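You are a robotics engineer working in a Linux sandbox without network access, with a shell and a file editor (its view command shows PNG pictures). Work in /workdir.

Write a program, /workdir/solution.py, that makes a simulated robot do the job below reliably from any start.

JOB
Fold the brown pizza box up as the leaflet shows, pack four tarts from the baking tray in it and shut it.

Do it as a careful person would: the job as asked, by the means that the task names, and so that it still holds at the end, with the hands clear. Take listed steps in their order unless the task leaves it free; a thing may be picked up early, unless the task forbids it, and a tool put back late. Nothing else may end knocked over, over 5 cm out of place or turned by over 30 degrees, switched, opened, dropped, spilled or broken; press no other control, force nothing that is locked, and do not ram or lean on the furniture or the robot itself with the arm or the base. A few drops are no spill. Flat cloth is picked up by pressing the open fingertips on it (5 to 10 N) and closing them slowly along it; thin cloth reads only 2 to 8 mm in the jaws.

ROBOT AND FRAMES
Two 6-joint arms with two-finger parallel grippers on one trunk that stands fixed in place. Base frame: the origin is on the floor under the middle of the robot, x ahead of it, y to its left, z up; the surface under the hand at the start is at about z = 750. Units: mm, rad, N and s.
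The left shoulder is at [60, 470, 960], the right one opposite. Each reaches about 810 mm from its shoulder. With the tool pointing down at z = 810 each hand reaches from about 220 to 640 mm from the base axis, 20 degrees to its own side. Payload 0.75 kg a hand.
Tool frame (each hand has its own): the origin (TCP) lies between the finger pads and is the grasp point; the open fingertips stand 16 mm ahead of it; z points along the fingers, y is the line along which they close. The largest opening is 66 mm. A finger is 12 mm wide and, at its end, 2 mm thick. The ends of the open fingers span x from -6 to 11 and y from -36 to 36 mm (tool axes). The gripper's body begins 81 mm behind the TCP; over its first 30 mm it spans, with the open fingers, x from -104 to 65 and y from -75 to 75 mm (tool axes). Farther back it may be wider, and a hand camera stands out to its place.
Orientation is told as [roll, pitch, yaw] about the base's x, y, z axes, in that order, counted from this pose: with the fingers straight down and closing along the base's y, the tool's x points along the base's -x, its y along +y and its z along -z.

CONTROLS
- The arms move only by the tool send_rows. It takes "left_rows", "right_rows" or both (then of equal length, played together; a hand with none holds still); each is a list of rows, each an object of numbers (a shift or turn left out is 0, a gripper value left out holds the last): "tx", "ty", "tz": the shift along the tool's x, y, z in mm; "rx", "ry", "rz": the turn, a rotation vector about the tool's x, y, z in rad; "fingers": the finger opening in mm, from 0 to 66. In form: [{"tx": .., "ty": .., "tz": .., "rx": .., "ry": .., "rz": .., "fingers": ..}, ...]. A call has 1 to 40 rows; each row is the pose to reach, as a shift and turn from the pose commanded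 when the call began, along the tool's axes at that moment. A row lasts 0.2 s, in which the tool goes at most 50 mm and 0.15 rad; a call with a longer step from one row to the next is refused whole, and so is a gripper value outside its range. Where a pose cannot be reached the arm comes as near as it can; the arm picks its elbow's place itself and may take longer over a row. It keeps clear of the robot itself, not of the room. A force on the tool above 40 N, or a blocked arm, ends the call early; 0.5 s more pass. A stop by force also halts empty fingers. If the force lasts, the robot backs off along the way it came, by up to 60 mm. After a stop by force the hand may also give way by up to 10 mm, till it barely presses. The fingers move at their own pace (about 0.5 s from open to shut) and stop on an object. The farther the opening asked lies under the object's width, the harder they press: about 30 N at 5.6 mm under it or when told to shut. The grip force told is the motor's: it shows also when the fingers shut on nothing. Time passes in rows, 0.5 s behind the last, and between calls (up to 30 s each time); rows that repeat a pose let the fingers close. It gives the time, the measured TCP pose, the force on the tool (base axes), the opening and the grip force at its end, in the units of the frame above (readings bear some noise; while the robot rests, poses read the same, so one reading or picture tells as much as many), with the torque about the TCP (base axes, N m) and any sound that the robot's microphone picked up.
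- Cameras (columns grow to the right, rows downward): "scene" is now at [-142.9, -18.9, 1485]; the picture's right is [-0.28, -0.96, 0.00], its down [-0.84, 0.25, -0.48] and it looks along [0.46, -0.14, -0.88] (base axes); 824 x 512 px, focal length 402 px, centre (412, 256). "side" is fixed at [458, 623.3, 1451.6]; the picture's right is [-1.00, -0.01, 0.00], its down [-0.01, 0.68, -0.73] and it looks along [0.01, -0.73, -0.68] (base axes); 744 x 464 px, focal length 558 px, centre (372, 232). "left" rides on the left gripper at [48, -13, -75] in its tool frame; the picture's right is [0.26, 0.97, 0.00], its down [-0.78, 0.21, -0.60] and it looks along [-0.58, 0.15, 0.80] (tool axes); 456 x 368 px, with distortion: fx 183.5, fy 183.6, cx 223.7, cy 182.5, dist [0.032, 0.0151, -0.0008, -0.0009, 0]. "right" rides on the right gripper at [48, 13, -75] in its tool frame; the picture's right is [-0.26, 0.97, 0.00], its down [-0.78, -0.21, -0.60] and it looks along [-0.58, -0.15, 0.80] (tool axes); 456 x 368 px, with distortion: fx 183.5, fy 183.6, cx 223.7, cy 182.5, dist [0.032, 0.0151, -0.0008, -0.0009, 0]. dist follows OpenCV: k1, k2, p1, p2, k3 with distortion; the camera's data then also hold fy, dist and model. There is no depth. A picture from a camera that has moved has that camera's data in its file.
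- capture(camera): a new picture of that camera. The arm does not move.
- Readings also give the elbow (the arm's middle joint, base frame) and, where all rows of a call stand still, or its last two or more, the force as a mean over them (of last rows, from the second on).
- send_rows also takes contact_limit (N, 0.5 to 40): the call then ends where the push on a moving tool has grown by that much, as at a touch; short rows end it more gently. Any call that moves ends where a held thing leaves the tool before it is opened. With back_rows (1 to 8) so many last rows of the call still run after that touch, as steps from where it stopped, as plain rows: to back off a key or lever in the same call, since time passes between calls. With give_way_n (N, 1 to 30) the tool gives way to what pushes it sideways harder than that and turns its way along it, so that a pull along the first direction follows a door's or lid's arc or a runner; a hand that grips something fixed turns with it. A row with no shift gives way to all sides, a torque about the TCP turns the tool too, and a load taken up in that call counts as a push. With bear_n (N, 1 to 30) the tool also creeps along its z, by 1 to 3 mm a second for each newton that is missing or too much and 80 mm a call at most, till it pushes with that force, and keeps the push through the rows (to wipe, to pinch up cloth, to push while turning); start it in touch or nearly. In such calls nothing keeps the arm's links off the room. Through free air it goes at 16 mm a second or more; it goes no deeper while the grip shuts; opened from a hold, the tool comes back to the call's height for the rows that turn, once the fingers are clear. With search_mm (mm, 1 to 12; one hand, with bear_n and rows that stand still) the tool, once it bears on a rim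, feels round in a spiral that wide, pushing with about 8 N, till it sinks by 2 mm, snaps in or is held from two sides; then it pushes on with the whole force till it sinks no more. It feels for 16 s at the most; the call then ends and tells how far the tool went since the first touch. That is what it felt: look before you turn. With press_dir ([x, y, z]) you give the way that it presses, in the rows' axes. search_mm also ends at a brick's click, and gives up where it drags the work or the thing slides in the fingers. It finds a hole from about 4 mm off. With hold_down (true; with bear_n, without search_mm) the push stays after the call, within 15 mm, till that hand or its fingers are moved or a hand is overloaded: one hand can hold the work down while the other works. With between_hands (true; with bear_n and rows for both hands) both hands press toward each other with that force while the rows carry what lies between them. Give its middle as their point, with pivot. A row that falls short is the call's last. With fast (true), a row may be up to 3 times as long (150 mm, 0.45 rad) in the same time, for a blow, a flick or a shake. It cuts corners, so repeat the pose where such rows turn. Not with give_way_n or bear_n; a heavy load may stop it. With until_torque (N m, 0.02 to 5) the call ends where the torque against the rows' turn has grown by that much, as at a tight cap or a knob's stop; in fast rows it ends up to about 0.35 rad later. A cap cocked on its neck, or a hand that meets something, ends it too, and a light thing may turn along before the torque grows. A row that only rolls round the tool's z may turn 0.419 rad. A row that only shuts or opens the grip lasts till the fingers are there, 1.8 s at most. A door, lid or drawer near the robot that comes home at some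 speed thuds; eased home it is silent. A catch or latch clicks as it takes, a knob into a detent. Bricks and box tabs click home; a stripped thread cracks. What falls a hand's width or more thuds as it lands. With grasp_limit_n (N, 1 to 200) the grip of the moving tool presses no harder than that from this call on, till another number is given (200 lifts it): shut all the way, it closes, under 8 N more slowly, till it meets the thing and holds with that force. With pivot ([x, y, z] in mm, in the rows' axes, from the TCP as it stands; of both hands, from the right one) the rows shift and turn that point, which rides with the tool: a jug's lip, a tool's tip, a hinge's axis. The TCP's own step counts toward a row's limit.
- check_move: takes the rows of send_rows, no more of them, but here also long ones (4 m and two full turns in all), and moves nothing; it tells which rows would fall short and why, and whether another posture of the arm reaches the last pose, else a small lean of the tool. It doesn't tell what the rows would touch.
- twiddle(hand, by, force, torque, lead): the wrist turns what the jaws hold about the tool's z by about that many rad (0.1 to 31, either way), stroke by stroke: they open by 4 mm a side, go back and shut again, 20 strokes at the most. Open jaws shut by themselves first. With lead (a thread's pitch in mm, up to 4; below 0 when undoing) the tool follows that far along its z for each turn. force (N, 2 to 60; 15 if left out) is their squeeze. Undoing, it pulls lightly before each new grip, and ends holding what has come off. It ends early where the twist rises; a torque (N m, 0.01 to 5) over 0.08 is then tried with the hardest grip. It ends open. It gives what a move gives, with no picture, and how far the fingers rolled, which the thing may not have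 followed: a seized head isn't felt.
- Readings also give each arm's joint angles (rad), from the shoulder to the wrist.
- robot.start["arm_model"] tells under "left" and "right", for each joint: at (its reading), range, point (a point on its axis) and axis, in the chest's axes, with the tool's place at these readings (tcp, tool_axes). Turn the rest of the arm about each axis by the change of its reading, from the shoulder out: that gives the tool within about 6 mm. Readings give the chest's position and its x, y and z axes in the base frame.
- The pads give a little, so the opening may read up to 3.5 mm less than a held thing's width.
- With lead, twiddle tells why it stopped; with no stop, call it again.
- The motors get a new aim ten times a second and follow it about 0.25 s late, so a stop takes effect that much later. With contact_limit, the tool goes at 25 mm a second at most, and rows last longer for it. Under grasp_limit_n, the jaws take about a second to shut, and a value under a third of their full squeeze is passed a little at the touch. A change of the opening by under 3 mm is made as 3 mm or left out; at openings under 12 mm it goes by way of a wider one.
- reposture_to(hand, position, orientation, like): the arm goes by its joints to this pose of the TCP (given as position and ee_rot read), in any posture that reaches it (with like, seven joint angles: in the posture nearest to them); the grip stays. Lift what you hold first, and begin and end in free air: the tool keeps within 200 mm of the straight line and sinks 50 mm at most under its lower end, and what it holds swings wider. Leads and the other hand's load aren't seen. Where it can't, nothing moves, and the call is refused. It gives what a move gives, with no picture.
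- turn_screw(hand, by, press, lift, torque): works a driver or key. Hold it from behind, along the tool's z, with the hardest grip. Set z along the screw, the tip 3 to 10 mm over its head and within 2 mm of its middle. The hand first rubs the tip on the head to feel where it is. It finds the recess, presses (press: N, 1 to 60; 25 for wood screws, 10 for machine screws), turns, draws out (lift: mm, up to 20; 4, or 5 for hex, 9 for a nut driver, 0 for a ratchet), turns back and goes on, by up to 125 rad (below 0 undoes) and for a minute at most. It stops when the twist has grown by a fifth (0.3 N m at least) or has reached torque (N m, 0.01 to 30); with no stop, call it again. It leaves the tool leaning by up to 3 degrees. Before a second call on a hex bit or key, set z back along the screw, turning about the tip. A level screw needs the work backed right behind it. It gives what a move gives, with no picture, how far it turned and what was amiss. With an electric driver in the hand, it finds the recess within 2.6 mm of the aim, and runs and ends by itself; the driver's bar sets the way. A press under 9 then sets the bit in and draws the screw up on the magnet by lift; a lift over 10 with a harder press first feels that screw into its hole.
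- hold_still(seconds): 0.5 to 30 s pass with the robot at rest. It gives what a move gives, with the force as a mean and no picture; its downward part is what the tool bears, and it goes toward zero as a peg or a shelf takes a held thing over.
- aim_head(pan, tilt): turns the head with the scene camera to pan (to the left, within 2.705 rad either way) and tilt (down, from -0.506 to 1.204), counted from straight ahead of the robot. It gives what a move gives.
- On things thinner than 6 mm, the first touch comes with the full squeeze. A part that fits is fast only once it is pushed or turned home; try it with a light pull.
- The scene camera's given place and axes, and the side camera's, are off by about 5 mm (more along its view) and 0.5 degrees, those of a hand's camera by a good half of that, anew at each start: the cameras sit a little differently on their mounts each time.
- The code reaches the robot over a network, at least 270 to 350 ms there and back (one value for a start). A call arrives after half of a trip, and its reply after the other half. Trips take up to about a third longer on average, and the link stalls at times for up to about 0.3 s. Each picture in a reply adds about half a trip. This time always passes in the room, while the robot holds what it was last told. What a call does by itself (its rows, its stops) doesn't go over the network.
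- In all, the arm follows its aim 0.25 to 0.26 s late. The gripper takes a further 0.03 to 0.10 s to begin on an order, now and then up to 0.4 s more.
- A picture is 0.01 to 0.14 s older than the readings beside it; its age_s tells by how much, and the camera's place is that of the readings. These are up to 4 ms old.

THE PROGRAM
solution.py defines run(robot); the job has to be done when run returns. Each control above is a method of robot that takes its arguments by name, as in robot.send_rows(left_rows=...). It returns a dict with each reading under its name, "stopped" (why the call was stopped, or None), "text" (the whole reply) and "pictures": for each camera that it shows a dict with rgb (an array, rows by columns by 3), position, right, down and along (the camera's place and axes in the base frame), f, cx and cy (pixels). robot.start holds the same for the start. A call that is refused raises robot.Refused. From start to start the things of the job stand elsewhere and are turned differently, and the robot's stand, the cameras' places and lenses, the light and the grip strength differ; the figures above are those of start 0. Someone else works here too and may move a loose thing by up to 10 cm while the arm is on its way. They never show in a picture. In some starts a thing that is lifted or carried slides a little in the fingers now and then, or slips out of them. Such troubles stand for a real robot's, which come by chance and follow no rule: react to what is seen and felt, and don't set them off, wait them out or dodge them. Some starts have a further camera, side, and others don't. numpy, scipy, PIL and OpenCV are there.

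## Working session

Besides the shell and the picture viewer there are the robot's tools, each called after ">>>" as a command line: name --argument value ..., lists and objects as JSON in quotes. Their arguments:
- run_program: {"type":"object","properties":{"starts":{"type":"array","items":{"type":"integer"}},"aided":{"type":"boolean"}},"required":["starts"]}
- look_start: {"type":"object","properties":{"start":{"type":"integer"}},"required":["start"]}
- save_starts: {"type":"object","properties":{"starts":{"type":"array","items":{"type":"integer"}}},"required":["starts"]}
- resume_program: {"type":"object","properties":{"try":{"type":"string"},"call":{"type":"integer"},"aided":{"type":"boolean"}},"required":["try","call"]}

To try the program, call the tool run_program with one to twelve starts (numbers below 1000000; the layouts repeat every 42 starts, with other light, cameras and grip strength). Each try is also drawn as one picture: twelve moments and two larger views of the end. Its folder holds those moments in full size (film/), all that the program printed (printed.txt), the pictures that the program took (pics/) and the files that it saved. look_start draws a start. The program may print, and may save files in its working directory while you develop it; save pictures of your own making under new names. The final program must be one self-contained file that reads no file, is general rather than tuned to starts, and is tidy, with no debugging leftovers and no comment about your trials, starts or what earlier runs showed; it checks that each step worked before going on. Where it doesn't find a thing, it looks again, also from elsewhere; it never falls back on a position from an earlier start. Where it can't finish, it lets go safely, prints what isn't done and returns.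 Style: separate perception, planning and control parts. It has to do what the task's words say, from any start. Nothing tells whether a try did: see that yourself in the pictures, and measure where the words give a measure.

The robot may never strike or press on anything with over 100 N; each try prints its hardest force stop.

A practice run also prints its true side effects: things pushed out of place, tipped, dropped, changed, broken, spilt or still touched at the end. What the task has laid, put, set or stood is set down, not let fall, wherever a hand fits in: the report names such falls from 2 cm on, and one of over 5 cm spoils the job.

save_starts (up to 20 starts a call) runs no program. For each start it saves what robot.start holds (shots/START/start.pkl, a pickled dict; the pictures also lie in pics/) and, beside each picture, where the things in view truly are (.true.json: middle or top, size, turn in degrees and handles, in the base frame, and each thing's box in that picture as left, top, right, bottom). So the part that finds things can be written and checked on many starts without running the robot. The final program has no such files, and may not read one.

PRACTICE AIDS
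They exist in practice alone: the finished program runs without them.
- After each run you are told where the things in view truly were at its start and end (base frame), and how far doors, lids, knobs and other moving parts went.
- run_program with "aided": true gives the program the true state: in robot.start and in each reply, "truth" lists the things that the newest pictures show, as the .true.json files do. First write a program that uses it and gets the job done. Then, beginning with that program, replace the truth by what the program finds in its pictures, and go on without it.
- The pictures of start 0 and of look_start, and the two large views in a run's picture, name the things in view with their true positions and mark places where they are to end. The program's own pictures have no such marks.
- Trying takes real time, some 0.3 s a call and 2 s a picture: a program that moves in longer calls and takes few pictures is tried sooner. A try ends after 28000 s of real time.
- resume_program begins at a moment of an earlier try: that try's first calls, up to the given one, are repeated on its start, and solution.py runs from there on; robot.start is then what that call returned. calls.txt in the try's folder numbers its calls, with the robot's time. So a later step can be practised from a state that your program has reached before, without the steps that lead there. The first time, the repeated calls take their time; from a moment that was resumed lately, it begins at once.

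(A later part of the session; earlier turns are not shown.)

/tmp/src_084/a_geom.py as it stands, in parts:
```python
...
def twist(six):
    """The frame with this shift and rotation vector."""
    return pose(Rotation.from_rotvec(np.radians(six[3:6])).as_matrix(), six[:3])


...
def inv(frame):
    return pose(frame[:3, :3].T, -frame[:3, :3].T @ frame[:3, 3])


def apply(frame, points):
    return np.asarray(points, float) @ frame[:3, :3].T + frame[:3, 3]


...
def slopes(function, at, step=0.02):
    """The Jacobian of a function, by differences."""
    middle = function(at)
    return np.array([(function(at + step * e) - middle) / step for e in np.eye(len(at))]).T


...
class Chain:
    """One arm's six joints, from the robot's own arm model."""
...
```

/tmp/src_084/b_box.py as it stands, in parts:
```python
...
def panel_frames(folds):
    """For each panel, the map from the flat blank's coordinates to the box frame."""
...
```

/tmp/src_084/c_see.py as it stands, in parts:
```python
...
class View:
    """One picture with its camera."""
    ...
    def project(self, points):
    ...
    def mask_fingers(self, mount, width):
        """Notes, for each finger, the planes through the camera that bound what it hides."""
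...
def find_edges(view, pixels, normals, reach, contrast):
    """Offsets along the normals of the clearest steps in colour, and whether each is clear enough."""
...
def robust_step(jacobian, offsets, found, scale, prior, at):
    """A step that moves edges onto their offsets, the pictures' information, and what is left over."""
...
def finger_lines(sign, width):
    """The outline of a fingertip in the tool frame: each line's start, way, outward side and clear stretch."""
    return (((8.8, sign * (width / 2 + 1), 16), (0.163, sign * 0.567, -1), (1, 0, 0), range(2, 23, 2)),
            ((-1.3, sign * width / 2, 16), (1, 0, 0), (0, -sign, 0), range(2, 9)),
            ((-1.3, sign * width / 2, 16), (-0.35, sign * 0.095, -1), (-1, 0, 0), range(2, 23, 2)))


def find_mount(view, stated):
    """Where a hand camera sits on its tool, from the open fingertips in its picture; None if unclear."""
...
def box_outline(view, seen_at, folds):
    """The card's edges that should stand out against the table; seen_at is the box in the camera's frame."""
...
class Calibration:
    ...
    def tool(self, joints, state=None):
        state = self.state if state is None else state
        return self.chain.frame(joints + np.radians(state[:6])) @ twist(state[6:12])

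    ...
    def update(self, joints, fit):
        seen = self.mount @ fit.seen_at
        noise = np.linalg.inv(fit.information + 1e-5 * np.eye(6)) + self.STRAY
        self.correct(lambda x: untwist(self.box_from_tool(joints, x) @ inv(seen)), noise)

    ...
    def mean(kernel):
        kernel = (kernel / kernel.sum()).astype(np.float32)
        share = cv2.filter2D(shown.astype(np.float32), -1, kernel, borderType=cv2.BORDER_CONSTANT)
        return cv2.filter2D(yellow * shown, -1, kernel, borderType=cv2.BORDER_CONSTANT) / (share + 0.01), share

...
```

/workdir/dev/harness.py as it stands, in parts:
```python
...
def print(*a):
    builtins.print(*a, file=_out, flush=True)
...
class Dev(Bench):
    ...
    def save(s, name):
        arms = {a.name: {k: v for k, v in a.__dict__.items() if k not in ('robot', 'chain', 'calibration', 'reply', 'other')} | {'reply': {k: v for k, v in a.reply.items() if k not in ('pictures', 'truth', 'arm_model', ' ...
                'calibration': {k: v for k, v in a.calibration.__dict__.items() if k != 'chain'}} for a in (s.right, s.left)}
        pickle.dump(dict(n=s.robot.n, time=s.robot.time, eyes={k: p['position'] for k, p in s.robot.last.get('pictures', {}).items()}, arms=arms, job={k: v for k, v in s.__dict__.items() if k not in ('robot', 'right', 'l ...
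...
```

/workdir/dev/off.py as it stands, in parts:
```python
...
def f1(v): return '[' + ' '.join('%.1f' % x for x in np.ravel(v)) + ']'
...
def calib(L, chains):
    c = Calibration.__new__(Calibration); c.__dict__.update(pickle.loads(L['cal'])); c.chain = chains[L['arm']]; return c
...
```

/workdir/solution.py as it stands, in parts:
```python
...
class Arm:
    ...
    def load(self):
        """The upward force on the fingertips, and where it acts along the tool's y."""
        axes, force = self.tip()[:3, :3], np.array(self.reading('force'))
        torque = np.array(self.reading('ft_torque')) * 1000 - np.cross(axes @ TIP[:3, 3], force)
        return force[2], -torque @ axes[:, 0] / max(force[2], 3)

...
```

```bash
cd /workdir && cat > /tmp/zc.py <<'E'
import glob,re,numpy as np
rows=[]
for r in ('078','082','083','084'):
    for d in glob.glob(f'runs/{r}_start*'):
        L=open(d+'/out.txt').read().split('== stage 2')[0].splitlines()
        z=[(int(m[1]),int(m[2]),int(m[3])) for l in L if (m:=re.search(r' nip .*in \[(-?\d+) (-?\d+)\] /\d+ out \[-?\d+ (-?\d+)\]',l))]
        n=len(z); z=np.array(z)
        first=[l for l in L if 'lifted in' in l][:1]
        g=re.search(r' g(\d+)',first[0])[1] if first else '-'
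        rows.append((z[:,1].mean(),d[5:],n,g,z[:,0].mean()))
for r in sorted(rows): print('%.1f %s n%d g%s y%.0f'%r, end=' | ')
a=np.array([(r[0],r[2]) for r in rows]); print(np.corrcoef(a.T)[0,1])
E
python3 /tmp/zc.py
```

```text
0.8 082_start23 n6 g13 y-12 | 0.9 083_start70 n10 g10 y-12 | 1.5 083_start50 n11 g0 y-13 | 1.6 082_start151 n7 g13 y-13 | 1.6 082_start69 n8 g0 y-14 | 1.7 082_start25 n10 g12 y-13 | 1.7 082_start149 n11 g13 y-13 | 1.8 082_start60 n9 g0 y-12 | 1.9 083_start193 n9 g12 y-13 | 1.9 084_start98 n10 g10 y-12 | 2.0 078_start47 n7 g12 y-14 | 2.0 078_start51 n9 g11 y-13 | 2.0 082_start72 n6 g13 y-12 | 2.0 083_start62 n9 g10 y-14 | 2.0 083_start66 n9 g0 y-13 | 2.0 084_start101 n11 g12 y-12 | 2.0 084_start111 n8 g0 y-13 | 2.1 083_start102 n10 g11 y-11 | 2.1 084_start93 n9 g0 y-11 | 2.3 082_start61 n10 g0 y-12 | 2.3 083_start43 n9 g10 y-14 | 2.4 078_start54 n8 g0 y-12 | 2.4 082_start63 n9 g12 y-14 | 2.5 078_start57 n8 g0 y-13 | 2.5 082_start68 n10 g0 y-13 | 2.6 084_start105 n9 g11 y-13 | 2.6 078_start44 n8 g12 y-14 | 2.6 084_start90 n8 g11 y-13 | 2.7 082_start173 n9 g8 y-13 | 2.7 078_start42 n10 g12 y-14 | 2.8 084_start87 n8 g11 y-12 | 2.9 078_start48 n7 g12 y-13 | 2.9 078_start53 n9 g10 y-13 | 2.9 082_start64 n9 g0 y-14 | 2.9 084_start85 n9 g12 y-13 | 2.9 078_start45 n10 g0 y-13 | 2.9 078_start52 n11 g9 y-12 | 3.0 083_start114 n8 g13 y-12 | 3.0 083_start84 n11 g0 y-12 | 3.0 084_start91 n10 g11 y-15 | 3.0 084_start97 n10 g0 y-13 | 3.3 083_start58 n9 g13 y-13 | 3.6 083_start73 n9 g0 y-14 | 3.6 078_start49 n7 g11 y-13 | 4.0 078_start55 n7 g0 y-14 | 5.0 083_start56 n10 g13 y-13 | 5.1 084_start56 n15 g12 y-13 | 7.3 084_start95 n38 g0 y-12 | 0.672314640903938
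```

```bash
cd /workdir && cat src/c_see.py | sed -n 1,330p
```

```text
# ==========================================================================
# Perception
# ==========================================================================

class View:
    """One picture with its camera."""

    def __init__(self, picture):
        self.frame = pose(square_up([picture[k] for k in ('right', 'down', 'along')]), picture['position'])
        self.focal = np.array([picture['f'], picture.get('fy', picture['f'])])
        self.centre = np.array([picture['cx'], picture['cy']]) - 0.5
        self.distortion = np.array(picture.get('dist', np.zeros(5)), float)
        self.image = cv2.GaussianBlur(np.asarray(picture['rgb'], np.float32), (0, 0), 0.6)
        self.size = np.array(self.image.shape[1::-1])
        self.blinds = []

    def project(self, points):
        depth = np.maximum(points[..., 2], 1e-3)
        x, y = points[..., 0] / depth, points[..., 1] / depth
        k1, k2, p1, p2, k3 = self.distortion
        r2 = np.minimum(x * x + y * y, 9)
        k = 1 + r2 * (k1 + r2 * (k2 + r2 * k3))
        bent = [x * k + 2 * p1 * x * y + p2 * (r2 + 2 * x * x), y * k + p1 * (r2 + 2 * y * y) + 2 * p2 * x * y]
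        return np.clip(np.stack(bent, -1) * self.focal + self.centre, -9999, 9999)

    def mask_fingers(self, mount, width):
        """Notes, for each finger, the planes through the camera that bound what it hides."""
        back = inv(mount)
        self.blinds = []
        for sign in (1, -1):
            within = apply(back, (2, sign * (width / 2 + 5), 0))
            planes = [np.cross(apply(back, start), back[:3, :3] @ way)
                      for start, way, _, _ in finger_lines(sign, width)]
            self.blinds.append(unit(np.array([plane * np.sign(plane @ within) for plane in planes])))

    def shows(self, points, margin=3):
        pixels = self.project(points)
        shown = (points[..., 2] > 20) & ((pixels > margin) & (pixels < self.size - 1 - margin)).all(-1)
        for planes in self.blinds:
            shown &= (unit(points) @ planes.T).min(-1) < -margin / self.focal[0]
        return shown

    def sample(self, pixels, image=None):
        pixels = pixels.astype(np.float32)
        return cv2.remap(self.image if image is None else image, pixels[..., 0], pixels[..., 1], cv2.INTER_LINEAR)

    def normals(self, points, along, outward):
        """Pixels of edge points, the edges' outward normals there, and their pixels per mm."""
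        pixels = self.project(points)
        run = self.project(points + along) - pixels
        normal = unit(run[:, ::-1] * (1, -1))
        normal *= np.sign(np.sum(normal * (self.project(points + outward) - pixels), 1))[:, None]
        return pixels, normal, np.linalg.norm(run, axis=1)


def warmth(colour):
    return (colour[..., 0] - colour[..., 2]) / (colour[..., 0] + colour[..., 2] + 30)


def brightness(colour):
    return colour.sum(-1)


def card_to_ground(inner, outer):
    """How clearly brown card gives way to a paler, colder ground."""
    likely = ((brightness(outer) > 0.62 * brightness(inner)) & (brightness(inner) > 40)
              & (inner[..., 2] > 0.3 * inner[..., 0]))
    return likely * (warmth(inner) - warmth(outer)) / 0.07


def dark_to_light(inner, outer):
    return (brightness(outer) - brightness(inner)) / (brightness(outer) + brightness(inner) + 30) / 0.25


def find_edges(view, pixels, normals, reach, contrast):
    """Offsets along the normals of the clearest steps in colour, and whether each is clear enough."""
    steps = np.arange(-reach - 3, reach + 3.01, 0.5)
    profile = view.sample(pixels[:, None] + normals[:, None] * steps[None, :, None])
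    smooth = cv2.blur(profile, (3, 1))
    inner, outer, steps = smooth[:, 1:-11], smooth[:, 11:-1], steps[6:-6]
    score = contrast(inner, outer) * (1 - 0.4 * (steps / reach) ** 2)
    rows, best = np.arange(len(pixels)), score.argmax(1)
    inner, outer = inner[rows, best], outer[rows, best]
    window = profile[rows[:, None], best[:, None] + np.arange(1, 12)]
    mix = np.einsum('nkc,nc->nk', window - outer[:, None], inner - outer)
    mix /= np.sum((inner - outer) ** 2, 1)[:, None] + 1e-6
    return steps[best] - 2.75 + 0.5 * np.clip(mix, 0, 1).sum(1), score[rows, best] > 1


def robust_step(jacobian, offsets, found, scale, prior, at):
    """A step that moves edges onto their offsets, the pictures' information, and what is left over."""
    step = np.zeros(len(at))
    for _ in range(6):
        weights = found / (1 + ((offsets - jacobian @ step) / scale) ** 2) ** 2 / (3 * scale ** 2)
        information = jacobian.T @ (jacobian * weights[:, None])
        step = np.linalg.solve(information + prior, jacobian.T @ (weights * offsets) - prior @ at)
    return step, information, offsets - jacobian @ step


def finger_lines(sign, width):
    """The outline of a fingertip in the tool frame: each line's start, way, outward side and clear stretch."""
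    return (((8.8, sign * (width / 2 + 1), 16), (0.163, sign * 0.567, -1), (1, 0, 0), range(2, 23, 2)),
            ((-1.3, sign * width / 2, 16), (1, 0, 0), (0, -sign, 0), range(2, 9)),
            ((-1.3, sign * width / 2, 16), (-0.35, sign * 0.095, -1), (-1, 0, 0), range(2, 23, 2)))


def find_mount(view, stated):
    """Where a hand camera sits on its tool, from the open fingertips in its picture; None if unclear."""
    rows = [(np.add(start, np.multiply(way, s)), way, outward)
            for sign in (1, -1) for start, way, outward, stretch in finger_lines(sign, OPEN) for s in stretch]
    points, along, outward = np.array(rows, float).transpose(1, 0, 2)
    back, offset = inv(stated), np.zeros(3)
    for reach in (14, 8, 4, 3):
        pixels, normals, _ = view.normals(apply(back, points - offset), along @ stated[:3, :3],
                                          outward @ stated[:3, :3])
        offsets, found = find_edges(view, pixels, normals, reach, dark_to_light)
        jacobian = slopes(lambda x: np.sum(view.project(apply(back, points - x)) * normals, 1), offset)
        step, _, left = robust_step(jacobian, offsets, found, max(0.6, reach / 3), np.eye(3) / 25, offset)
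        offset += step
    good = (found & (np.abs(left) < 0.8)).reshape(2, -1).mean(1)
    return shift(*offset) @ stated if good.min() > 0.7 else None


def tint(view):
    """Each pixel's warmth over that of the white table, and its brightness as a share of the table's."""
    blue = view.image[..., 2]
    table = np.median(view.image[blue >= np.percentile(blue, 88)], axis=0)
    return warmth(view.image) - warmth(table), brightness(view.image) / brightness(table)


def card_map(view):
    """1 where the picture shows card, -1 where it shows the table, 0 where it shows something else."""
    warm, light = tint(view)
    card = np.clip((warm - 0.1) / 0.04, -1, 1)
    return (card * np.where(card > 0, (warm < 0.33) & (light > 0.15), light > 0.5)).astype(np.float32)


def box_probes(eye, folds):
    """Points on the card (sign 1) and on the table round it (sign -1), as seen from an eye in the box frame."""
    frames = panel_frames(folds)
    grid = np.mgrid[-170:171:17, -385:230:17].reshape(2, -1).T.astype(float)
    ring = np.array([(cos(a), sin(a), 0) for a in range(0, 360, 45)])
    on_card = np.vstack([apply(frames[name], np.insert(grid[inside(panel.outline, grid)], 2, CARD, 1))
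                         for name, panel in PANELS.items()])
    ground = np.insert(grid, 2, 0, 1)

    def covered(points, radius):
        return np.array([np.isfinite(ray_hits(frames, eye, points + radius * r).min(0)) for r in ring])

    on_card = on_card[covered(on_card, 4).all(0) & ~covered(on_card, 40).all(0)]
    ground = ground[~covered(ground, 4).any(0) & covered(ground, 32).any(0)]
    return np.vstack([on_card, ground]), np.r_[np.ones(len(on_card)), -np.ones(len(ground))]


def search_box(view, camera, guess, folds, reach, reach_turn):
    """The box's frame on the table that best explains where the picture shows card, and how well (up to 1)."""
    card, back = card_map(view), inv(camera)
    best = None
    for gap, gap_turn in ((14, 7), (4, 2)):
        points, signs = box_probes(apply(inv(guess), camera[:3, 3]), folds)
        line = np.arange(-(reach // gap), reach // gap + 1) * gap
        moves = np.array([(x, y, 0) for x in line for y in line], float)
        best = (-np.inf,)
        for angle in np.arange(-(reach_turn // gap_turn), reach_turn // gap_turn + 1) * gap_turn:
            turned = guess @ turn(z=angle)
            seen = apply(back @ turned, points) + (moves @ back[:3, :3].T)[:, None]
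            shown = view.shows(seen)
            votes = (view.sample(view.project(seen), card) * shown) @ signs
            scores = votes / (shown.sum(1) + 40) - np.linalg.norm(moves, axis=1) * 2e-4 - abs(angle) * 4e-4
            if scores.max() > best[0]:
                best = scores.max(), shift(*moves[scores.argmax()]) @ turned
        guess, reach, reach_turn = best[1], 16, 8
    return guess, best[0]


Outline = namedtuple('Outline', 'panels points pixels normals')


def box_outline(view, seen_at, folds):
    """The card's edges that should stand out against the table; seen_at is the box in the camera's frame."""
    frames = panel_frames(folds)
    panels = EDGES[:, 0].astype(int)
    maps = np.array(list(frames.values()))[panels]
    flat = np.c_[EDGES[:, 1:3], np.full(len(panels), CARD / 2)]
    points = np.einsum('nij,nj->ni', maps[:, :3, :3], flat) + maps[:, :3, 3]
    along, face = np.einsum('nij,nj->ni', maps[:, :3, :2], EDGES[:, 3:5]), maps[:, :3, 2]
    eye = inv(seen_at)[:3, 3]
    distance = np.linalg.norm(points - eye, axis=1)
    outward = unit(np.cross(along, points - eye))
    outward *= np.sign(np.sum(outward * np.cross(along, face), 1))[:, None]
    hits = ray_hits(frames, eye, points)
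    hits[panels, np.arange(len(panels))] = np.inf
    good = hits.min(0) > 1 - 2.5 / distance
    skin = np.sign(np.sum(outward * face, 1)) * CARD / 2
    flat[:, 2] += skin
    points += face * skin[:, None]
    pixel = distance / view.focal[0]
    for gap in (1.5, 3.5):
        good &= np.isinf(ray_hits(frames, eye, points + outward * (gap * pixel)[:, None]).min(0))
    points = apply(seen_at, points)
    pixels, normals, scale = view.normals(points, along @ seen_at[:3, :3].T, outward @ seen_at[:3, :3].T)
    good &= view.shows(points, 4) & (scale * pixel > 0.25)
    return Outline(panels[good], flat[good], pixels[good], normals[good])


Fit = namedtuple('Fit', 'seen_at shape information matched missed surprise')


def clarity(fit):
    """Near 1 where the picture shows all the edges that it should, below 0 where a fifth of them are missing."""
    return (fit.matched - 4 * fit.missed) / (fit.matched + fit.missed + 20) if fit else -np.inf


class Shape:
    """The angles of the creases that have been bent, and their covariance."""

    def __init__(self, folds=(), doubt=np.zeros((0, 0))):
        self.folds, self.doubt = dict(folds), doubt

    def guessing(self, guess, spread):
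        folds = {**self.folds, **guess}
        doubt = np.pad(self.doubt, (0, len(folds) - len(self.folds))) + 0.5 * np.eye(len(folds))
        for number, name in enumerate(folds):
            if name in guess:
                doubt[number] = doubt[:, number] = 0
                doubt[number, number] = spread ** 2
        return Shape(folds, doubt)


def fit_box(view, seen_at, pivot, doubt, shape, reaches=(22, 14, 9, 5, 3, 3)):
    """Adjusts the box's place in the camera's frame (as a twist about the pivot, with covariance
    doubt) and its shape, till the outline lies on the picture's edges."""
    prior = np.linalg.inv(block_diag(doubt, shape.doubt))
    change = np.zeros(len(prior))

    def state(x):
        bent = {name: angle + by for (name, angle), by in zip(shape.folds.items(), x[6:])}
        return pivot @ twist(x) @ inv(pivot) @ seen_at, bent

    def across(x):
        place, bent = state(x)
        maps = (place @ np.array(list(panel_frames(bent).values())))[outline.panels]
        points = np.einsum('nij,nj->ni', maps[:, :3, :3], outline.points) + maps[:, :3, 3]
        return np.sum(view.project(points) * outline.normals, 1)

    for reach in reaches:
        outline = box_outline(view, *state(change))
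        if len(outline.panels) < 12:
            return None
        offsets, found = find_edges(view, outline.pixels, outline.normals, reach, card_to_ground)
        step, information, left = robust_step(slopes(across, change), offsets, found,
                                              max(0.8, reach / 4), prior, change)
        change = change + step
    matched = found & (np.abs(left) < 1.5)
    lit = brightness(view.sample(outline.pixels[:, None] + outline.normals[:, None] * [[[-3], [3]]]))
    hidden = lit[:, 1] < 0.65 * np.median(lit[:, 0])
    total = np.linalg.inv(information + prior)
    place, bent = state(change)
    return Fit(place, Shape(bent, total[6:, 6:]), np.linalg.inv(total[:6, :6]) - prior[:6, :6],
               int(matched.sum()), int((~matched & ~hidden).sum()), change[:6] @ prior[:6, :6] @ change[:6])


class Calibration:
    """A Kalman filter over an arm's joint offsets (6), its tool offset (6) and the box's place (x, y, z, yaw)."""
    STRAY = np.diag(np.square([0.8, 0.8, 0.8, 0.25, 0.25, 0.25]))

    def __init__(self, chain, mount):
        self.chain, self.mount = chain, mount
        self.state = np.r_[np.zeros(14), TABLE, 0]
        self.doubt = np.diag(np.square([0.5, 1, 1.5, 2.5, 2.5, 3, 10, 10, 6, 2, 2, 2, 0, 0, 1.5, 0]))
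        home = chain.frame(chain.zero)
        self.correct(lambda x: (self.tool(chain.zero, x) - home)[:3, 3], np.eye(3) * 5.0 ** 2)

    def tool(self, joints, state=None):
        state = self.state if state is None else state
        return self.chain.frame(joints + np.radians(state[:6])) @ twist(state[6:12])

    def joints(self, tool, near):
        """The joint readings at which the tool truly is at this frame, and what they miss it by."""
        offsets = np.radians(self.state[:6])
        joints, miss = self.chain.solve(tool @ inv(twist(self.state[6:12])), near + offsets)
        return joints - offsets, miss

    def box(self, state=None):
        state = self.state if state is None else state
        return shift(*state[12:15]) @ turn(z=state[15])

    def expect_box(self, frame, spread, spread_turn):
        loose = [12, 13, 15]
        self.state[loose] = frame[0, 3], frame[1, 3], heading(frame)
        self.doubt[loose] = self.doubt[:, loose] = 0
        self.doubt[loose, loose] = np.square([spread, spread, spread_turn])

    def box_from_tool(self, joints, state=None):
        return inv(self.tool(joints, state)) @ self.box(state)

    def predict(self, joints):
        """The box in the camera's frame, and the covariance of that as a twist about the tool."""
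        now = self.box_from_tool(joints)
        jacobian = slopes(lambda x: untwist(self.box_from_tool(joints, x) @ inv(now)), self.state)
        return inv(self.mount) @ now, jacobian @ self.doubt @ jacobian.T + self.STRAY

    def update(self, joints, fit):
        seen = self.mount @ fit.seen_at
        noise = np.linalg.inv(fit.information + 1e-5 * np.eye(6)) + self.STRAY
        self.correct(lambda x: untwist(self.box_from_tool(joints, x) @ inv(seen)), noise)

    def correct(self, error, noise):
        state = self.state
        for _ in range(3):
            jacobian = slopes(error, state)
            gain = self.doubt @ jacobian.T @ np.linalg.inv(jacobian @ self.doubt @ jacobian.T + noise)
            state = self.state - gain @ (error(state) + jacobian @ (self.state - state))
        self.state = state
        self.doubt = self.doubt - gain @ jacobian @ self.doubt
        self.doubt = (self.doubt + self.doubt.T) / 2


TART_RADIUS, TART_HEIGHT, TART_TOP = 25.5, 20.0, TABLE + 24


def yellowness(colour):
    lesser = np.minimum(colour[..., 0], colour[..., 1])
    return (lesser - colour[..., 2]) / (lesser + colour[..., 2] + 20)


def level_map(view, camera, image, corner, size, height, gap):
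    """An image resampled on a level grid of the base frame: the grid, its values and where the picture shows it."""
```

```bash
cd /workdir && cat > /tmp/mt.py <<'E'
import glob,re,numpy as np,pickle,sys
g={'DRY':1}; exec(open('/workdir/solution.py').read(),g)
rows=[]
for r in ('078','082','083','084'):
    for d in glob.glob(f'runs/{r}_start*'):
        L=open(d+'/out.txt').read().split('== stage 2')[0].splitlines()
        z=[int(m[2]) for l in L if (m:=re.search(r' nip .*in \[(-?\d+) (-?\d+)\] /\d+ out \[-?\d+ (-?\d+)\]',l))]
        try: s=pickle.load(open(d+'/state_2.pkl','rb'))
        except Exception as e: continue
        a=s['arms']['right']; c=a['calibration']
        rows.append((np.mean(z),d[5:],len(z),(c['mount']-a['stated_mount'])[:3,3],c['state']))
np.set_printoptions(precision=1,suppress=True,linewidth=200)
rows.sort(key=lambda r:r[0])
for r in rows[:4]+rows[20:24]+rows[-8:]: print('%.1f %s n%d'%r[:3], r[3], r[4][:12], '%.1f'%r[4][14])
z=np.array([r[0] for r in rows]); M=np.array([np.r_[r[3],r[4][:12],r[4][14]] for r in rows])
print([round(np.corrcoef(z,M[:,i])[0,1],2) for i in range(M.shape[1])])
print([r[1] for r in rows if not np.any(r[3])])
E
python3 /tmp/mt.py
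```

```text
0.8 082_start23 n6 [-0.1 -3.  -3.5] [-0.1  0.3 -0.8  1.1  1.8  1.3 -2.5 -0.6  1.6  0.4  0.2  0.5] 750.8
0.9 083_start70 n10 [-0.6  2.  -0.1] [-0.4 -0.2 -0.1  2.9  2.   0.6 -0.7 -1.1  2.1 -0.1  0.7  0.3] 749.9
1.5 083_start50 n11 [ 0.6 -3.3  0.2] [ 0.3 -0.2  0.5 -1.8  1.3 -1.   1.   1.1  0.2  0.3 -0.  -0.5] 749.9
1.6 082_start151 n7 [-0.4 -0.9 -0.4] [-0.   0.1 -0.6 -0.2  1.1 -1.4 -2.  -0.6  2.  -0.  -0.  -0.7] 750.9
2.3 083_start43 n9 [ 1.1 -1.6 -4.4] [ 0.5 -0.2  0.2 -2.6 -0.4  3.2 -0.1 -0.6  1.   0.   0.3  1.5] 750.1
2.4 078_start54 n8 [-4.6 -1.5  1.4] [ 0.1  0.2 -0.5 -0.6  1.7  0.1 -1.4 -0.2  1.1 -0.5  0.5 -0. ] 750.5
2.4 082_start63 n9 [ 2.9 -0.1 -6.3] [ 0.1  0.1 -0.   0.   0.2  0.7 -1.   0.2 -0.  -0.   0.1  0.3] 750.1
2.5 078_start57 n8 [ 0.3  0.4 -4.8] [ 0.3 -0.1  0.3 -1.3 -0.8 -0.6 -1.4  0.3 -0.3  0.5 -0.3 -0.3] 750.1
3.0 084_start91 n10 [0.5 1.  0.8] [-0.  -0.1 -0.   1.5 -1.5 -1.1 -1.  -0.5  0.9 -0.1 -0.2 -0.5] 750.0
3.3 083_start58 n9 [ 2.5  1.3 -5.2] [-0.2 -0.3 -0.   2.2 -2.7 -0.3 -1.8 -1.1  0.9  0.2  0.1 -0.2] 750.6
3.6 083_start73 n9 [ 1.9 -3.6 -5.1] [-0.4 -0.6  0.3  2.9 -2.4 -3.3  0.2 -1.7  1.7  0.   0.5 -1.6] 750.0
3.6 078_start49 n7 [-1.2 -1.9 -4.7] [-0.1 -0.1 -0.   1.4 -1.5 -1.  -0.4 -0.5  0.3 -0.3  0.  -0.4] 750.1
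4.0 078_start55 n7 [-1.3 -2.8 -0.6] [ 0.2 -0.2  0.4 -2.4 -3.2  0.9  2.5  0.3  0.6 -0.1  0.4  0.4] 749.9
5.0 083_start56 n10 [ 3.1 -1.  -3.8] [ 0.1 -0.3  1.  -2.4  0.6 -1.2  2.1  3.4 -3.1  0.6  0.1 -1.4] 750.0
5.1 084_start56 n15 [ 3.1 -1.  -3.8] [ 0.  -0.1  0.9 -2.5  0.6 -1.2  2.1  3.6 -3.1  0.6  0.  -1.4] 749.5
7.3 084_start95 n38 [ 7.7  0.  -8.7] [-0.3  0.1 -0.2  0.2 -1.8 -0.4  4.3 -0.4 -3.4 -0.6  0.8  0.1] 749.2
[np.float64(0.37), np.float64(0.01), np.float64(-0.4), np.float64(-0.07), np.float64(-0.16), np.float64(0.32), np.float64(-0.09), np.float64(-0.51), np.float64(-0.0), np.float64(0.5), np.float64(0.13), np.float64(-0.69), np.float64(-0.08), np.float64(0.21), np.float64(-0.05), np.float64(-0.56)]
[]
```

```bash
cd /workdir && ls runs/084_start95/pics | head -12; cat dev/off.py | head -50; sed -n 1,53p dev/harness.py | cut -c1-220
```

```text
000_left.json
000_left.png
000_right.json
000_right.png
000_scene.json
000_scene.png
000_side.json
000_side.png
007_scene.json
007_scene.png
009_right.json
009_right.png
"""Offline tools: the program's parts with the logs of a run."""
import pickle, glob, sys, json
from PIL import Image
for _p in sorted(glob.glob('/workdir/src/*.py')): exec(compile(open(_p).read(), _p, 'exec'))
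def f1(v): return '[' + ' '.join('%.1f' % x for x in np.ravel(v)) + ']'
def short(n): return ''.join(w[0] for w in n.split()) if ' ' in n else n
def load(run):
    d = glob.glob(f'/workdir/runs/{run}*')[0]
    log = pickle.load(open(d + '/log.pkl', 'rb')); st = pickle.load(open(d + '/state_end.pkl', 'rb')); chains = {}
    for h, a in st['arms'].items():
        chains[h] = Chain.__new__(Chain); chains[h].__dict__.update(a['chain'])
    return log, chains
def calib(L, chains):
    c = Calibration.__new__(Calibration); c.__dict__.update(pickle.loads(L['cal'])); c.chain = chains[L['arm']]; return c
def overlay(view, seen_at, folds, k=1.5, tag=''):
    im = cv2.resize(view.image.clip(0, 255).astype(np.uint8), None, fx=k, fy=k, interpolation=cv2.INTER_CUBIC)
    o = box_outline(view, seen_at, folds)
    if len(o.panels):
        off, found = find_edges(view, o.pixels, o.normals, 3, card_to_ground)
        for u, f, d in zip(o.pixels, found, off): cv2.circle(im, tuple(np.int32(np.round(((u + .5) * k - .5) * 4))), 6, (0, 255, 0) if f and abs(d) < 1.5 else (255, 0, 0), -1, cv2.LINE_AA, 2)
    cv2.putText(im, tag, (3, 14), 0, .5, (255, 255, 0)); return im
def sheet(ims, cols=3):
    ims = ims + [ims[0] * 0] * (-len(ims) % cols)
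    Image.fromarray(np.vstack([np.hstack(ims[i:i + cols]) for i in range(0, len(ims), cols)])).save('/workdir/v/m.png')
def show(run, ns=None, k=1.3, cols=3):
    log, chains = load(run); ims = []
    for L in log['looks']:
        if ns and L['n'] not in ns: continue
        c = calib(L, chains); nxt = [M for M in log['looks'] if M['n'] > L['n'] and M['arm'] == L['arm']]
        if nxt: c = calib(nxt[0], chains)
        v = View(L['pic']); v.mask_fingers(c.mount, 66)
        ims.append(overlay(v, inv(c.tool(L['joints']) @ c.mount) @ L['after'][0], L['after'][1], k, str(L['n'])))
    sheet(ims, cols)
def shot(s):
    st = pickle.load(open(f'/workdir/shots/{s}/start.pkl', 'rb')); th = {}
    for f in glob.glob(f'/workdir/shots/{s}/pics/*.true.json'):
        for t in json.load(open(f))['things']:
            if t['name'] == 'tart': th.setdefault('tarts', set()).add(tuple(t['centre']))
            else: th[t['name']] = t
    b = th['brown pizza box']
    return st, th, shift(b['centre'][0], b['centre'][1], 750) @ turn(z=b['yaw'] - 180)
import pickle, base64, time, builtins, traceback
_out = open('out.txt', 'w') if not globals().get('DRY') else None
def print(*a):
    builtins.print(*a, file=_out, flush=True)
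NAMES = {'right side': 'near side', 'left side': 'far side', 'right front ear': 'near front ear', 'left front ear': 'far front ear',
         'right back ear': 'near back ear', 'left back ear': 'far back ear', 'front wall': 'front', 'wall top': 'top', 'inner wall': 'inner',
         'back wall': 'back', 'lid': 'lid', 'lid flap': 'flap', 'right lid wing': 'near wing', 'left lid wing': 'far wing'}
def f1(v): return '[' + ' '.join('%.1f' % x for x in np.ravel(v)) + ']'
def f0(v): return '[' + ' '.join('%.0f' % x for x in np.ravel(v)) + ']'
def short(n): return ''.join(w[0] for w in n.split()) if ' ' in n else n
SC, LOOKS, SEEN = [], [], set()
class Spy:
    def __init__(s, robot, n):
        s.robot, s.n, s.start, s.truth, s.Refused, s.last = robot, n, robot.start, robot.start.get('truth', []), robot.Refused, robot.start; s.time = robot.start.get('time', 0)
    def __getattr__(s, name):
        f = getattr(s.robot, name)
        def call(**k):
            r = f(**k); s.n += 1
            if r.get('truth') and r.get('pictures'): s.truth = r['truth']
            s.last = r; s.time = r.get('time', s.time)
            for line in r['text'].split('\n'):
                if ('heard' in line or 'short' in line) and name != 'capture': print('   TEXT', s.n, line[:200])
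            return r
        return call
    def true_folds(s):
        return {NAMES.get(t['name'][16:], t['name']): t['now'] for t in s.truth if 'now' in t}
    def true_box(s):
        b = [t for t in s.truth if t['name'] == 'brown pizza box']
        return shift(b[0]['centre'][0], b[0]['centre'][1], 750) @ turn(z=b[0]['yaw'] - 180) if b else None
    def true_tarts(s): return [np.array(t['centre']) for t in s.truth if t['name'] == 'tart']
def xyh(b): return f0([*b[:2, 3], heading(b)]) if b is not None else ''
class Dev(Bench):
    def look(s, arm, spread=8.0):
        before = dict(box=s.box, shape=dict(s.shape.__dict__), cal=pickle.dumps(arm.calibration.__dict__ | {'chain': None}), guesses=s.guesses, spread=spread, joints=arm.joints(), arm=arm.name, width=arm.reading('width')
        folds = dict(s.folds)
        try:
            fit = Bench.look(s, arm, spread)
        finally:
            LOOKS.append(dict(before, n=s.robot.n, pic=s.robot.last['pictures'].get(arm.name), truth=s.robot.true_folds(), tbox=s.robot.true_box(), after=(s.box, dict(s.folds)), mount=arm.calibration.mount))
        tf = s.robot.true_folds()
        names = [n for n in PANELS if abs(s.folds.get(n, 0) - tf.get(n, s.folds.get(n, 0))) > 7 or abs(s.folds.get(n, 0) - folds.get(n, 0)) > 3]
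        print(s.robot.n, 'look%s %d/%d s%.0f' % (arm.name[0].upper(), fit.matched, fit.missed, fit.surprise), xyh(s.box), 'z%.0f' % (s.box[2, 3] - 750), 'T' + xyh(s.robot.true_box()),
              ' '.join('%s=%.0f(%s)' % (short(n), s.folds.get(n, 0), '%.0f' % tf[n] if n in tf else '?') for n in names))
        return fit
    def peek(s, tag='', cam='right'):
        if not PEEK: return
        s.robot.capture(camera=cam)
        print(s.robot.n, 'peek', xyh(s.robot.true_box()), ' '.join('%s=%.0f' % (short(n), v) for n, v in sorted(s.robot.true_folds().items()) if abs(v - s.folds.get(n, 0)) > 7 or short(n) in tag.split()))
    def tell(s, tag, box=None, arm=None):
        if box is not None: return print(s.robot.n, tag, xyh(box), 'T' + xyh(s.robot.true_box()))
        arm = arm or s.right; frame = s.box if arm.box is None else arm.box
        T = inv(frame) @ arm.tip(); A = inv(frame) @ arm.tip(arm.aim)
        print(s.robot.n, tag, 'tip', f0(T[:3, 3]), 'err', f0((T - A)[:3, 3]), 'F', f0(frame[:3, :3].T @ arm.reading('force')), 'w%.0f g%.0f' % (arm.reading('width'), arm.reading('grasp_force')))
```

```bash
cd /workdir && cat > /tmp/m2.py <<'E'
exec(open('dev/off.py').read())
ims=[]
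for run in ('084_start95','084_start56','084_start90'):
    log,chains=load(run); st=pickle.load(open(f'runs/{run}/state_end.pkl','rb')); stated=st['arms']['right']['stated_mount']
    Ls=[L for L in log['looks'] if L['arm']=='right' and L['width']>65]
    print(run,'used',f1((st['arms']['right']['calibration']['mount']-stated)[:3,3]),'stated',f1(stated[:3,3]), 'f',Ls[0]['pic']['f'])
    for L in Ls[:7]:
        v=View(L['pic']); m=find_mount(v,stated); m2=None if m is None else find_mount(v,m)
        print('  ',L['n'],L['width'],None if m is None else f1((m-stated)[:3,3]),None if m2 is None else f1((m2-stated)[:3,3]))
    L=Ls[0]; v=View(L['pic']); m=st['arms']['right']['calibration']['mount']; k=4
    im=cv2.resize(v.image.clip(0,255).astype(np.uint8),None,fx=k,fy=k,interpolation=cv2.INTER_CUBIC)
    for sign in (1,-1):
        for start,way,out,stretch in finger_lines(sign,66):
            for s in stretch:
                u=v.project(apply(inv(m),np.add(start,np.multiply(way,s))))
                cv2.circle(im,tuple(np.int32(np.round(((u+.5)*k-.5)))),2,(0,255,0),-1)
    ims.append(im[130*k:300*k,60*k:400*k])
Image.fromarray(np.vstack(ims)).resize((1020,1530)).save('v/m.png')
E
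python3 /tmp/m2.py
```

```text
084_start95 used [7.7 0.0 -8.7] stated [46.2 12.5 -72.2] f 183.5
   8 66.1 None None
   10 66.1 [7.7 0.0 -8.7] [7.8 0.0 -8.9]
   12 66.1 [7.7 -0.0 -8.6] [7.8 -0.0 -8.8]
   26 65.8 None None
   28 65.8 [8.0 0.0 -9.1] [8.0 0.1 -9.3]
   42 66.1 None None
   44 66.1 None None
084_start56 used [3.1 -1.0 -3.8] stated [47.4 11.5 -73.3] f 183.5
   8 66.1 None None
   10 66.1 [3.1 -1.0 -3.8] [3.1 -1.0 -3.9]
   12 66.1 [3.1 -1.0 -4.0] [3.1 -1.1 -4.1]
   14 66.1 None None
   16 66.1 [3.0 -1.1 -3.7] [3.1 -1.1 -3.8]
   31 65.5 None None
   33 65.5 [3.3 -1.0 -4.4] [3.4 -1.0 -4.5]
084_start90 used [-1.8 -1.3 2.0] stated [46.8 13.1 -73.4] f 183.5
   8 65.9 [-1.8 -1.3 2.0] [-1.8 -1.3 2.0]
   10 65.9 None None
   12 65.9 None None
   14 65.9 [-1.8 -1.3 1.9] [-1.8 -1.3 2.0]
   17 65.9 [-1.7 -1.3 1.9] [-1.8 -1.3 1.9]
   19 65.9 [-1.8 -1.3 2.0] [-1.8 -1.3 2.1]
   33 65.9 [-1.8 -1.3 2.0] [-1.8 -1.3 2.0]
```

View /workdir/v/m.png

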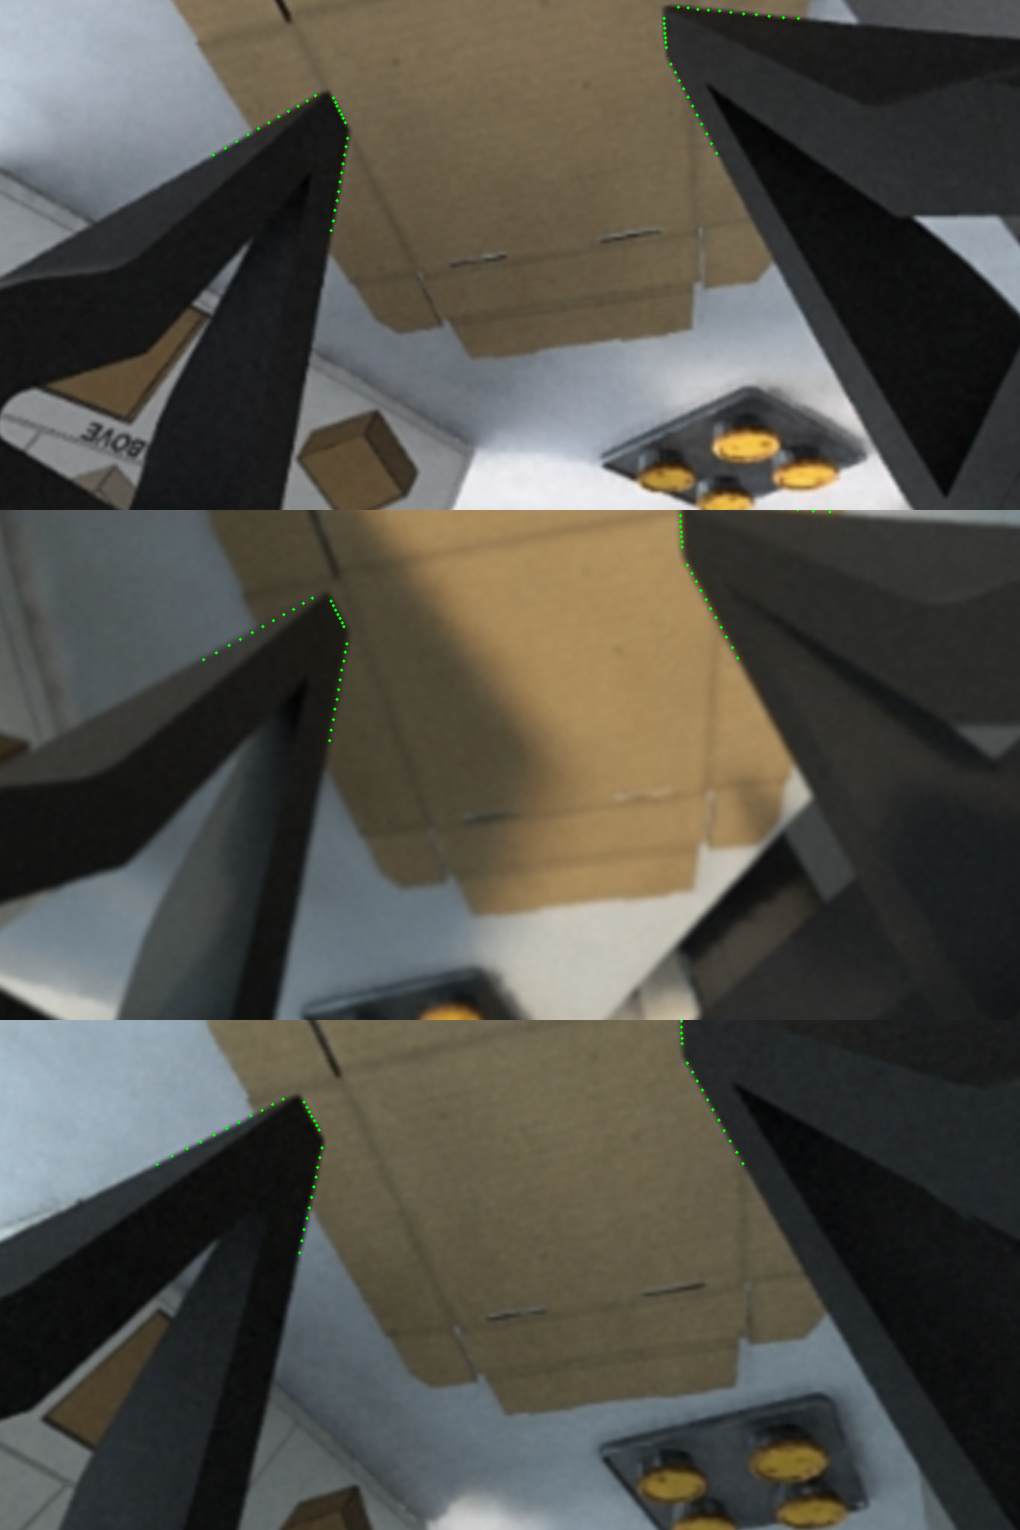

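```bash
cd /workdir && cat > /tmp/m3.py <<'E'
exec(open('dev/off.py').read())
import re
from multiprocessing import Pool
def fit_lens(view, seen_at, folds, free=(0,)):
    base=view.focal.copy(); cen=view.centre.copy(); x=np.zeros(9); prior=np.diag(1/np.square([30,30,30,10,10,10,10,20 if 1 in free else 1e-3,20 if 1 in free else 1e-3]))
    def setl(x): view.focal=base*(1+x[6]/100); view.centre=cen+x[7:9]
    def across(x):
        setl(x); maps=(twist(x)@seen_at@np.array(list(panel_frames(folds).values())))[o.panels]
        p=np.einsum('nij,nj->ni',maps[:,:3,:3],o.points)+maps[:,:3,3]
        return np.sum(view.project(p)*o.normals,1)
    for reach in (6,5,4,3,3,3):
        setl(x); o=box_outline(view,twist(x)@seen_at,folds)
        off,found=find_edges(view,o.pixels,o.normals,reach,card_to_ground)
        step,info,left=robust_step(slopes(across,x),off,found,max(0.8,reach/4),prior,x); x=x+step
    sd=np.sqrt(np.diag(np.linalg.inv(info+prior)))
    return x,sd,(found&(abs(left)<1.5)).sum()
def job(d):
    run=d[5:]
    L=open(d+'/out.txt').read().split('== stage 2')[0].splitlines()
    z=np.mean([int(m[2]) for l in L if (m:=re.search(r' nip .*in \[(-?\d+) (-?\d+)\] /\d+ out \[-?\d+ (-?\d+)\]',l))])
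    try: log,chains=load(run+'' )
    except Exception as e: return None
    log=pickle.load(open(d+'/log.pkl','rb')); st=pickle.load(open(d+'/state_end.pkl','rb'))
    chains={}
    for h,a in st['arms'].items(): chains[h]=Chain.__new__(Chain); chains[h].__dict__.update(a['chain'])
    Ls=[L for L in log['looks'] if L['arm']=='right']; out=[]
    for L,N in list(zip(Ls,Ls[1:]))[:5]:
        if any(abs(a)>3 for a in L['after'][1].values()): break
        c=calib(N,chains); v=View(L['pic']); v.mask_fingers(c.mount,66)
        x,sd,n=fit_lens(v,inv(c.tool(L['joints'])@c.mount)@L['after'][0],{})
        out.append((x[6],sd[6]))
    return z,run,out,(st['arms']['right']['calibration']['mount']-st['arms']['right']['stated_mount'])[:3,3]@st['arms']['right']['stated_mount'][:3,2]
if __name__=='__main__':
    ds=glob.glob('runs/084_start*')+glob.glob('runs/083_start*')+glob.glob('runs/082_start*')
    R=sorted([r for r in Pool(8).map(job,ds) if r],key=lambda r:r[0]); A=[]
    for z,run,out,m in R:
        o=np.array(out); w=1/o[:,1]**2; mean=(o[:,0]*w).sum()/w.sum(); A.append((z,mean,m))
        print('%.1f %s along %.1f f%% %.1f'%(z,run,m,mean),' '.join('%.1f(%.1f)'%t for t in out))
    print(np.corrcoef(np.array(A).T))
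E
nproc; time python3 /tmp/m3.py
```

```text
2
0.8 082_start23 along -2.3 f% -1.0 -2.9(1.5) 2.0(1.7) -2.4(2.5) -1.6(5.9) 0.4(6.3)
0.9 083_start70 along -0.1 f% -1.0 -2.3(1.8) -0.5(1.6) -0.4(5.4) 1.3(5.7) 1.7(4.5)
1.5 083_start50 along 0.3 f% -1.3 -1.9(1.8) -1.6(2.4) -0.4(5.5) 1.9(4.2) -1.1(1.6)
1.6 082_start151 along 0.1 f% -0.8 -3.1(1.8) 1.1(1.7) -0.9(5.6) -1.8(5.3) 1.6(4.3)
1.6 082_start69 along -2.2 f% -2.2 -2.7(1.9) -1.5(2.7) -1.6(5.4) 0.8(4.2) -2.8(1.8)
1.7 082_start25 along -0.7 f% -0.4 -2.2(1.9) 1.6(1.7) -2.0(2.9) -1.1(5.4) 0.7(4.3)
1.7 082_start149 along -1.4 f% -1.3 -3.4(1.7) 0.7(1.8) -1.6(2.5) 0.1(5.8) 0.7(7.1)
1.8 082_start60 along 2.9 f% -0.8 -1.1(1.6) -0.6(1.4) -1.4(2.4) 0.2(6.1) 0.5(4.2)
1.9 083_start193 along -0.2 f% -0.3 -1.4(1.7) 0.8(1.8) 0.1(5.5) -1.0(5.5) 1.3(4.3)
1.9 084_start98 along 0.5 f% -1.8 -4.3(1.6) -0.1(1.4) -1.7(2.4) -1.2(5.3) 0.2(7.0)
2.0 084_start101 along -3.6 f% -1.3 -1.8(1.7) -1.2(1.5) -1.1(5.7) -1.5(5.9) 1.5(4.5)
2.0 084_start111 along 3.0 f% -2.2 -1.5(1.7) -1.7(2.9) -0.8(5.5) 1.7(4.2) -3.7(1.6)
2.0 083_start66 along 0.2 f% -1.2 -3.5(1.6) 1.1(1.8) -1.3(5.6) -2.0(5.5) 1.6(4.3)
2.0 083_start62 along 6.0 f% -2.1 -2.4(1.8) -0.2(5.7) -1.1(7.5)
2.0 082_start72 along -6.3 f% -0.7 -2.6(1.8) 2.0(1.8) -2.0(3.1) -2.8(5.3) 0.7(7.1)
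2.1 083_start102 along -1.8 f% -0.9 -1.3(1.7) -0.4(1.6) -1.8(2.5) -1.6(5.2) 1.3(4.3)
2.1 084_start93 along -5.9 f% -1.6 -3.4(1.8) -0.4(1.7) -1.1(2.9) -2.0(4.6) 0.7(4.3)
2.3 082_start61 along 6.4 f% -3.0 -3.1(1.6) -1.6(2.3) -0.9(5.7) 1.0(4.5) -3.9(1.4)
2.3 083_start43 along -3.9 f% -3.0 -3.1(1.7) -0.1(5.5) -2.4(4.9) 1.1(4.3) -3.7(1.6)
2.4 082_start63 along -6.7 f% -1.9 -3.3(1.9) -1.6(1.5) -1.6(3.0) -1.4(4.0) 1.6(4.4)
2.5 082_start68 along -0.7 f% -0.9 -3.2(1.9) 0.2(1.3) -1.1(5.5) -3.3(4.2) 1.6(4.5)
2.6 084_start105 along -0.9 f% -2.0 -3.4(1.7) -2.0(1.7) -0.8(2.4) -0.5(6.4) 1.4(4.4)
2.6 084_start90 along 2.8 f% -3.0 -2.8(1.8) -0.2(5.6) -0.9(5.5) 1.4(4.4) -3.8(1.4)
2.7 082_start173 along -4.4 f% -1.9 -2.1(2.3) -3.0(5.0) 1.1(5.9)
2.8 084_start87 along -0.7 f% -1.5 -3.0(1.5) -0.6(1.3) -0.0(5.8) -2.3(5.4) 0.9(4.4)
2.9 084_start85 along -4.7 f% -2.8 -3.5(2.1) -0.8(2.9) -2.5(4.6) 1.3(4.6) -3.6(1.7)
2.9 082_start64 along -8.5 f% -1.7 -2.8(1.9) -2.3(4.6) 1.3(4.2) -1.6(1.7) 1.3(5.8)
3.0 084_start97 along -0.1 f% -1.7 -2.7(1.5) -2.7(4.8) 1.5(4.4) -1.0(1.7) 1.1(7.0)
3.0 084_start91 along 0.2 f% -1.5 -1.8(1.8) -0.9(1.5) 0.4(6.3) 1.6(4.4) -2.6(1.7)
3.0 083_start84 along 0.8 f% -1.1 -3.9(1.7) -0.0(1.1) -1.1(5.4) -2.9(5.4) 1.0(4.4)
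3.0 083_start114 along -2.8 f% -1.3 -3.4(1.9) -0.5(1.3) -0.4(5.6) -2.4(5.5) 1.7(6.6)
3.3 083_start58 along -5.8 f% -1.5 -2.6(1.5) -0.8(1.3) -0.6(5.5) -1.8(5.4) -0.2(7.1)
3.6 083_start73 along -4.6 f% -2.4 -2.9(1.6) -0.4(5.7) -0.3(7.2) 1.2(6.0)
5.0 083_start56 along -4.7 f% -1.4 -2.3(1.7) -1.7(1.9) -0.3(2.4) 0.8(5.4) 3.4(6.1)
5.1 084_start56 along -4.7 f% -2.0 -2.7(1.6) -1.8(1.9) -1.5(5.2) 0.5(5.5) 2.7(6.3)
7.3 084_start95 along -11.4 f% -2.9 -3.5(1.7) -1.0(4.9) 1.3(6.1)
[[ 1.         -0.4144363  -0.52292063]
 [-0.4144363   1.          0.08269213]
 [-0.52292063  0.08269213  1.        ]]
real	0m11.453s
user	0m17.824s
sys	0m3.670s
```

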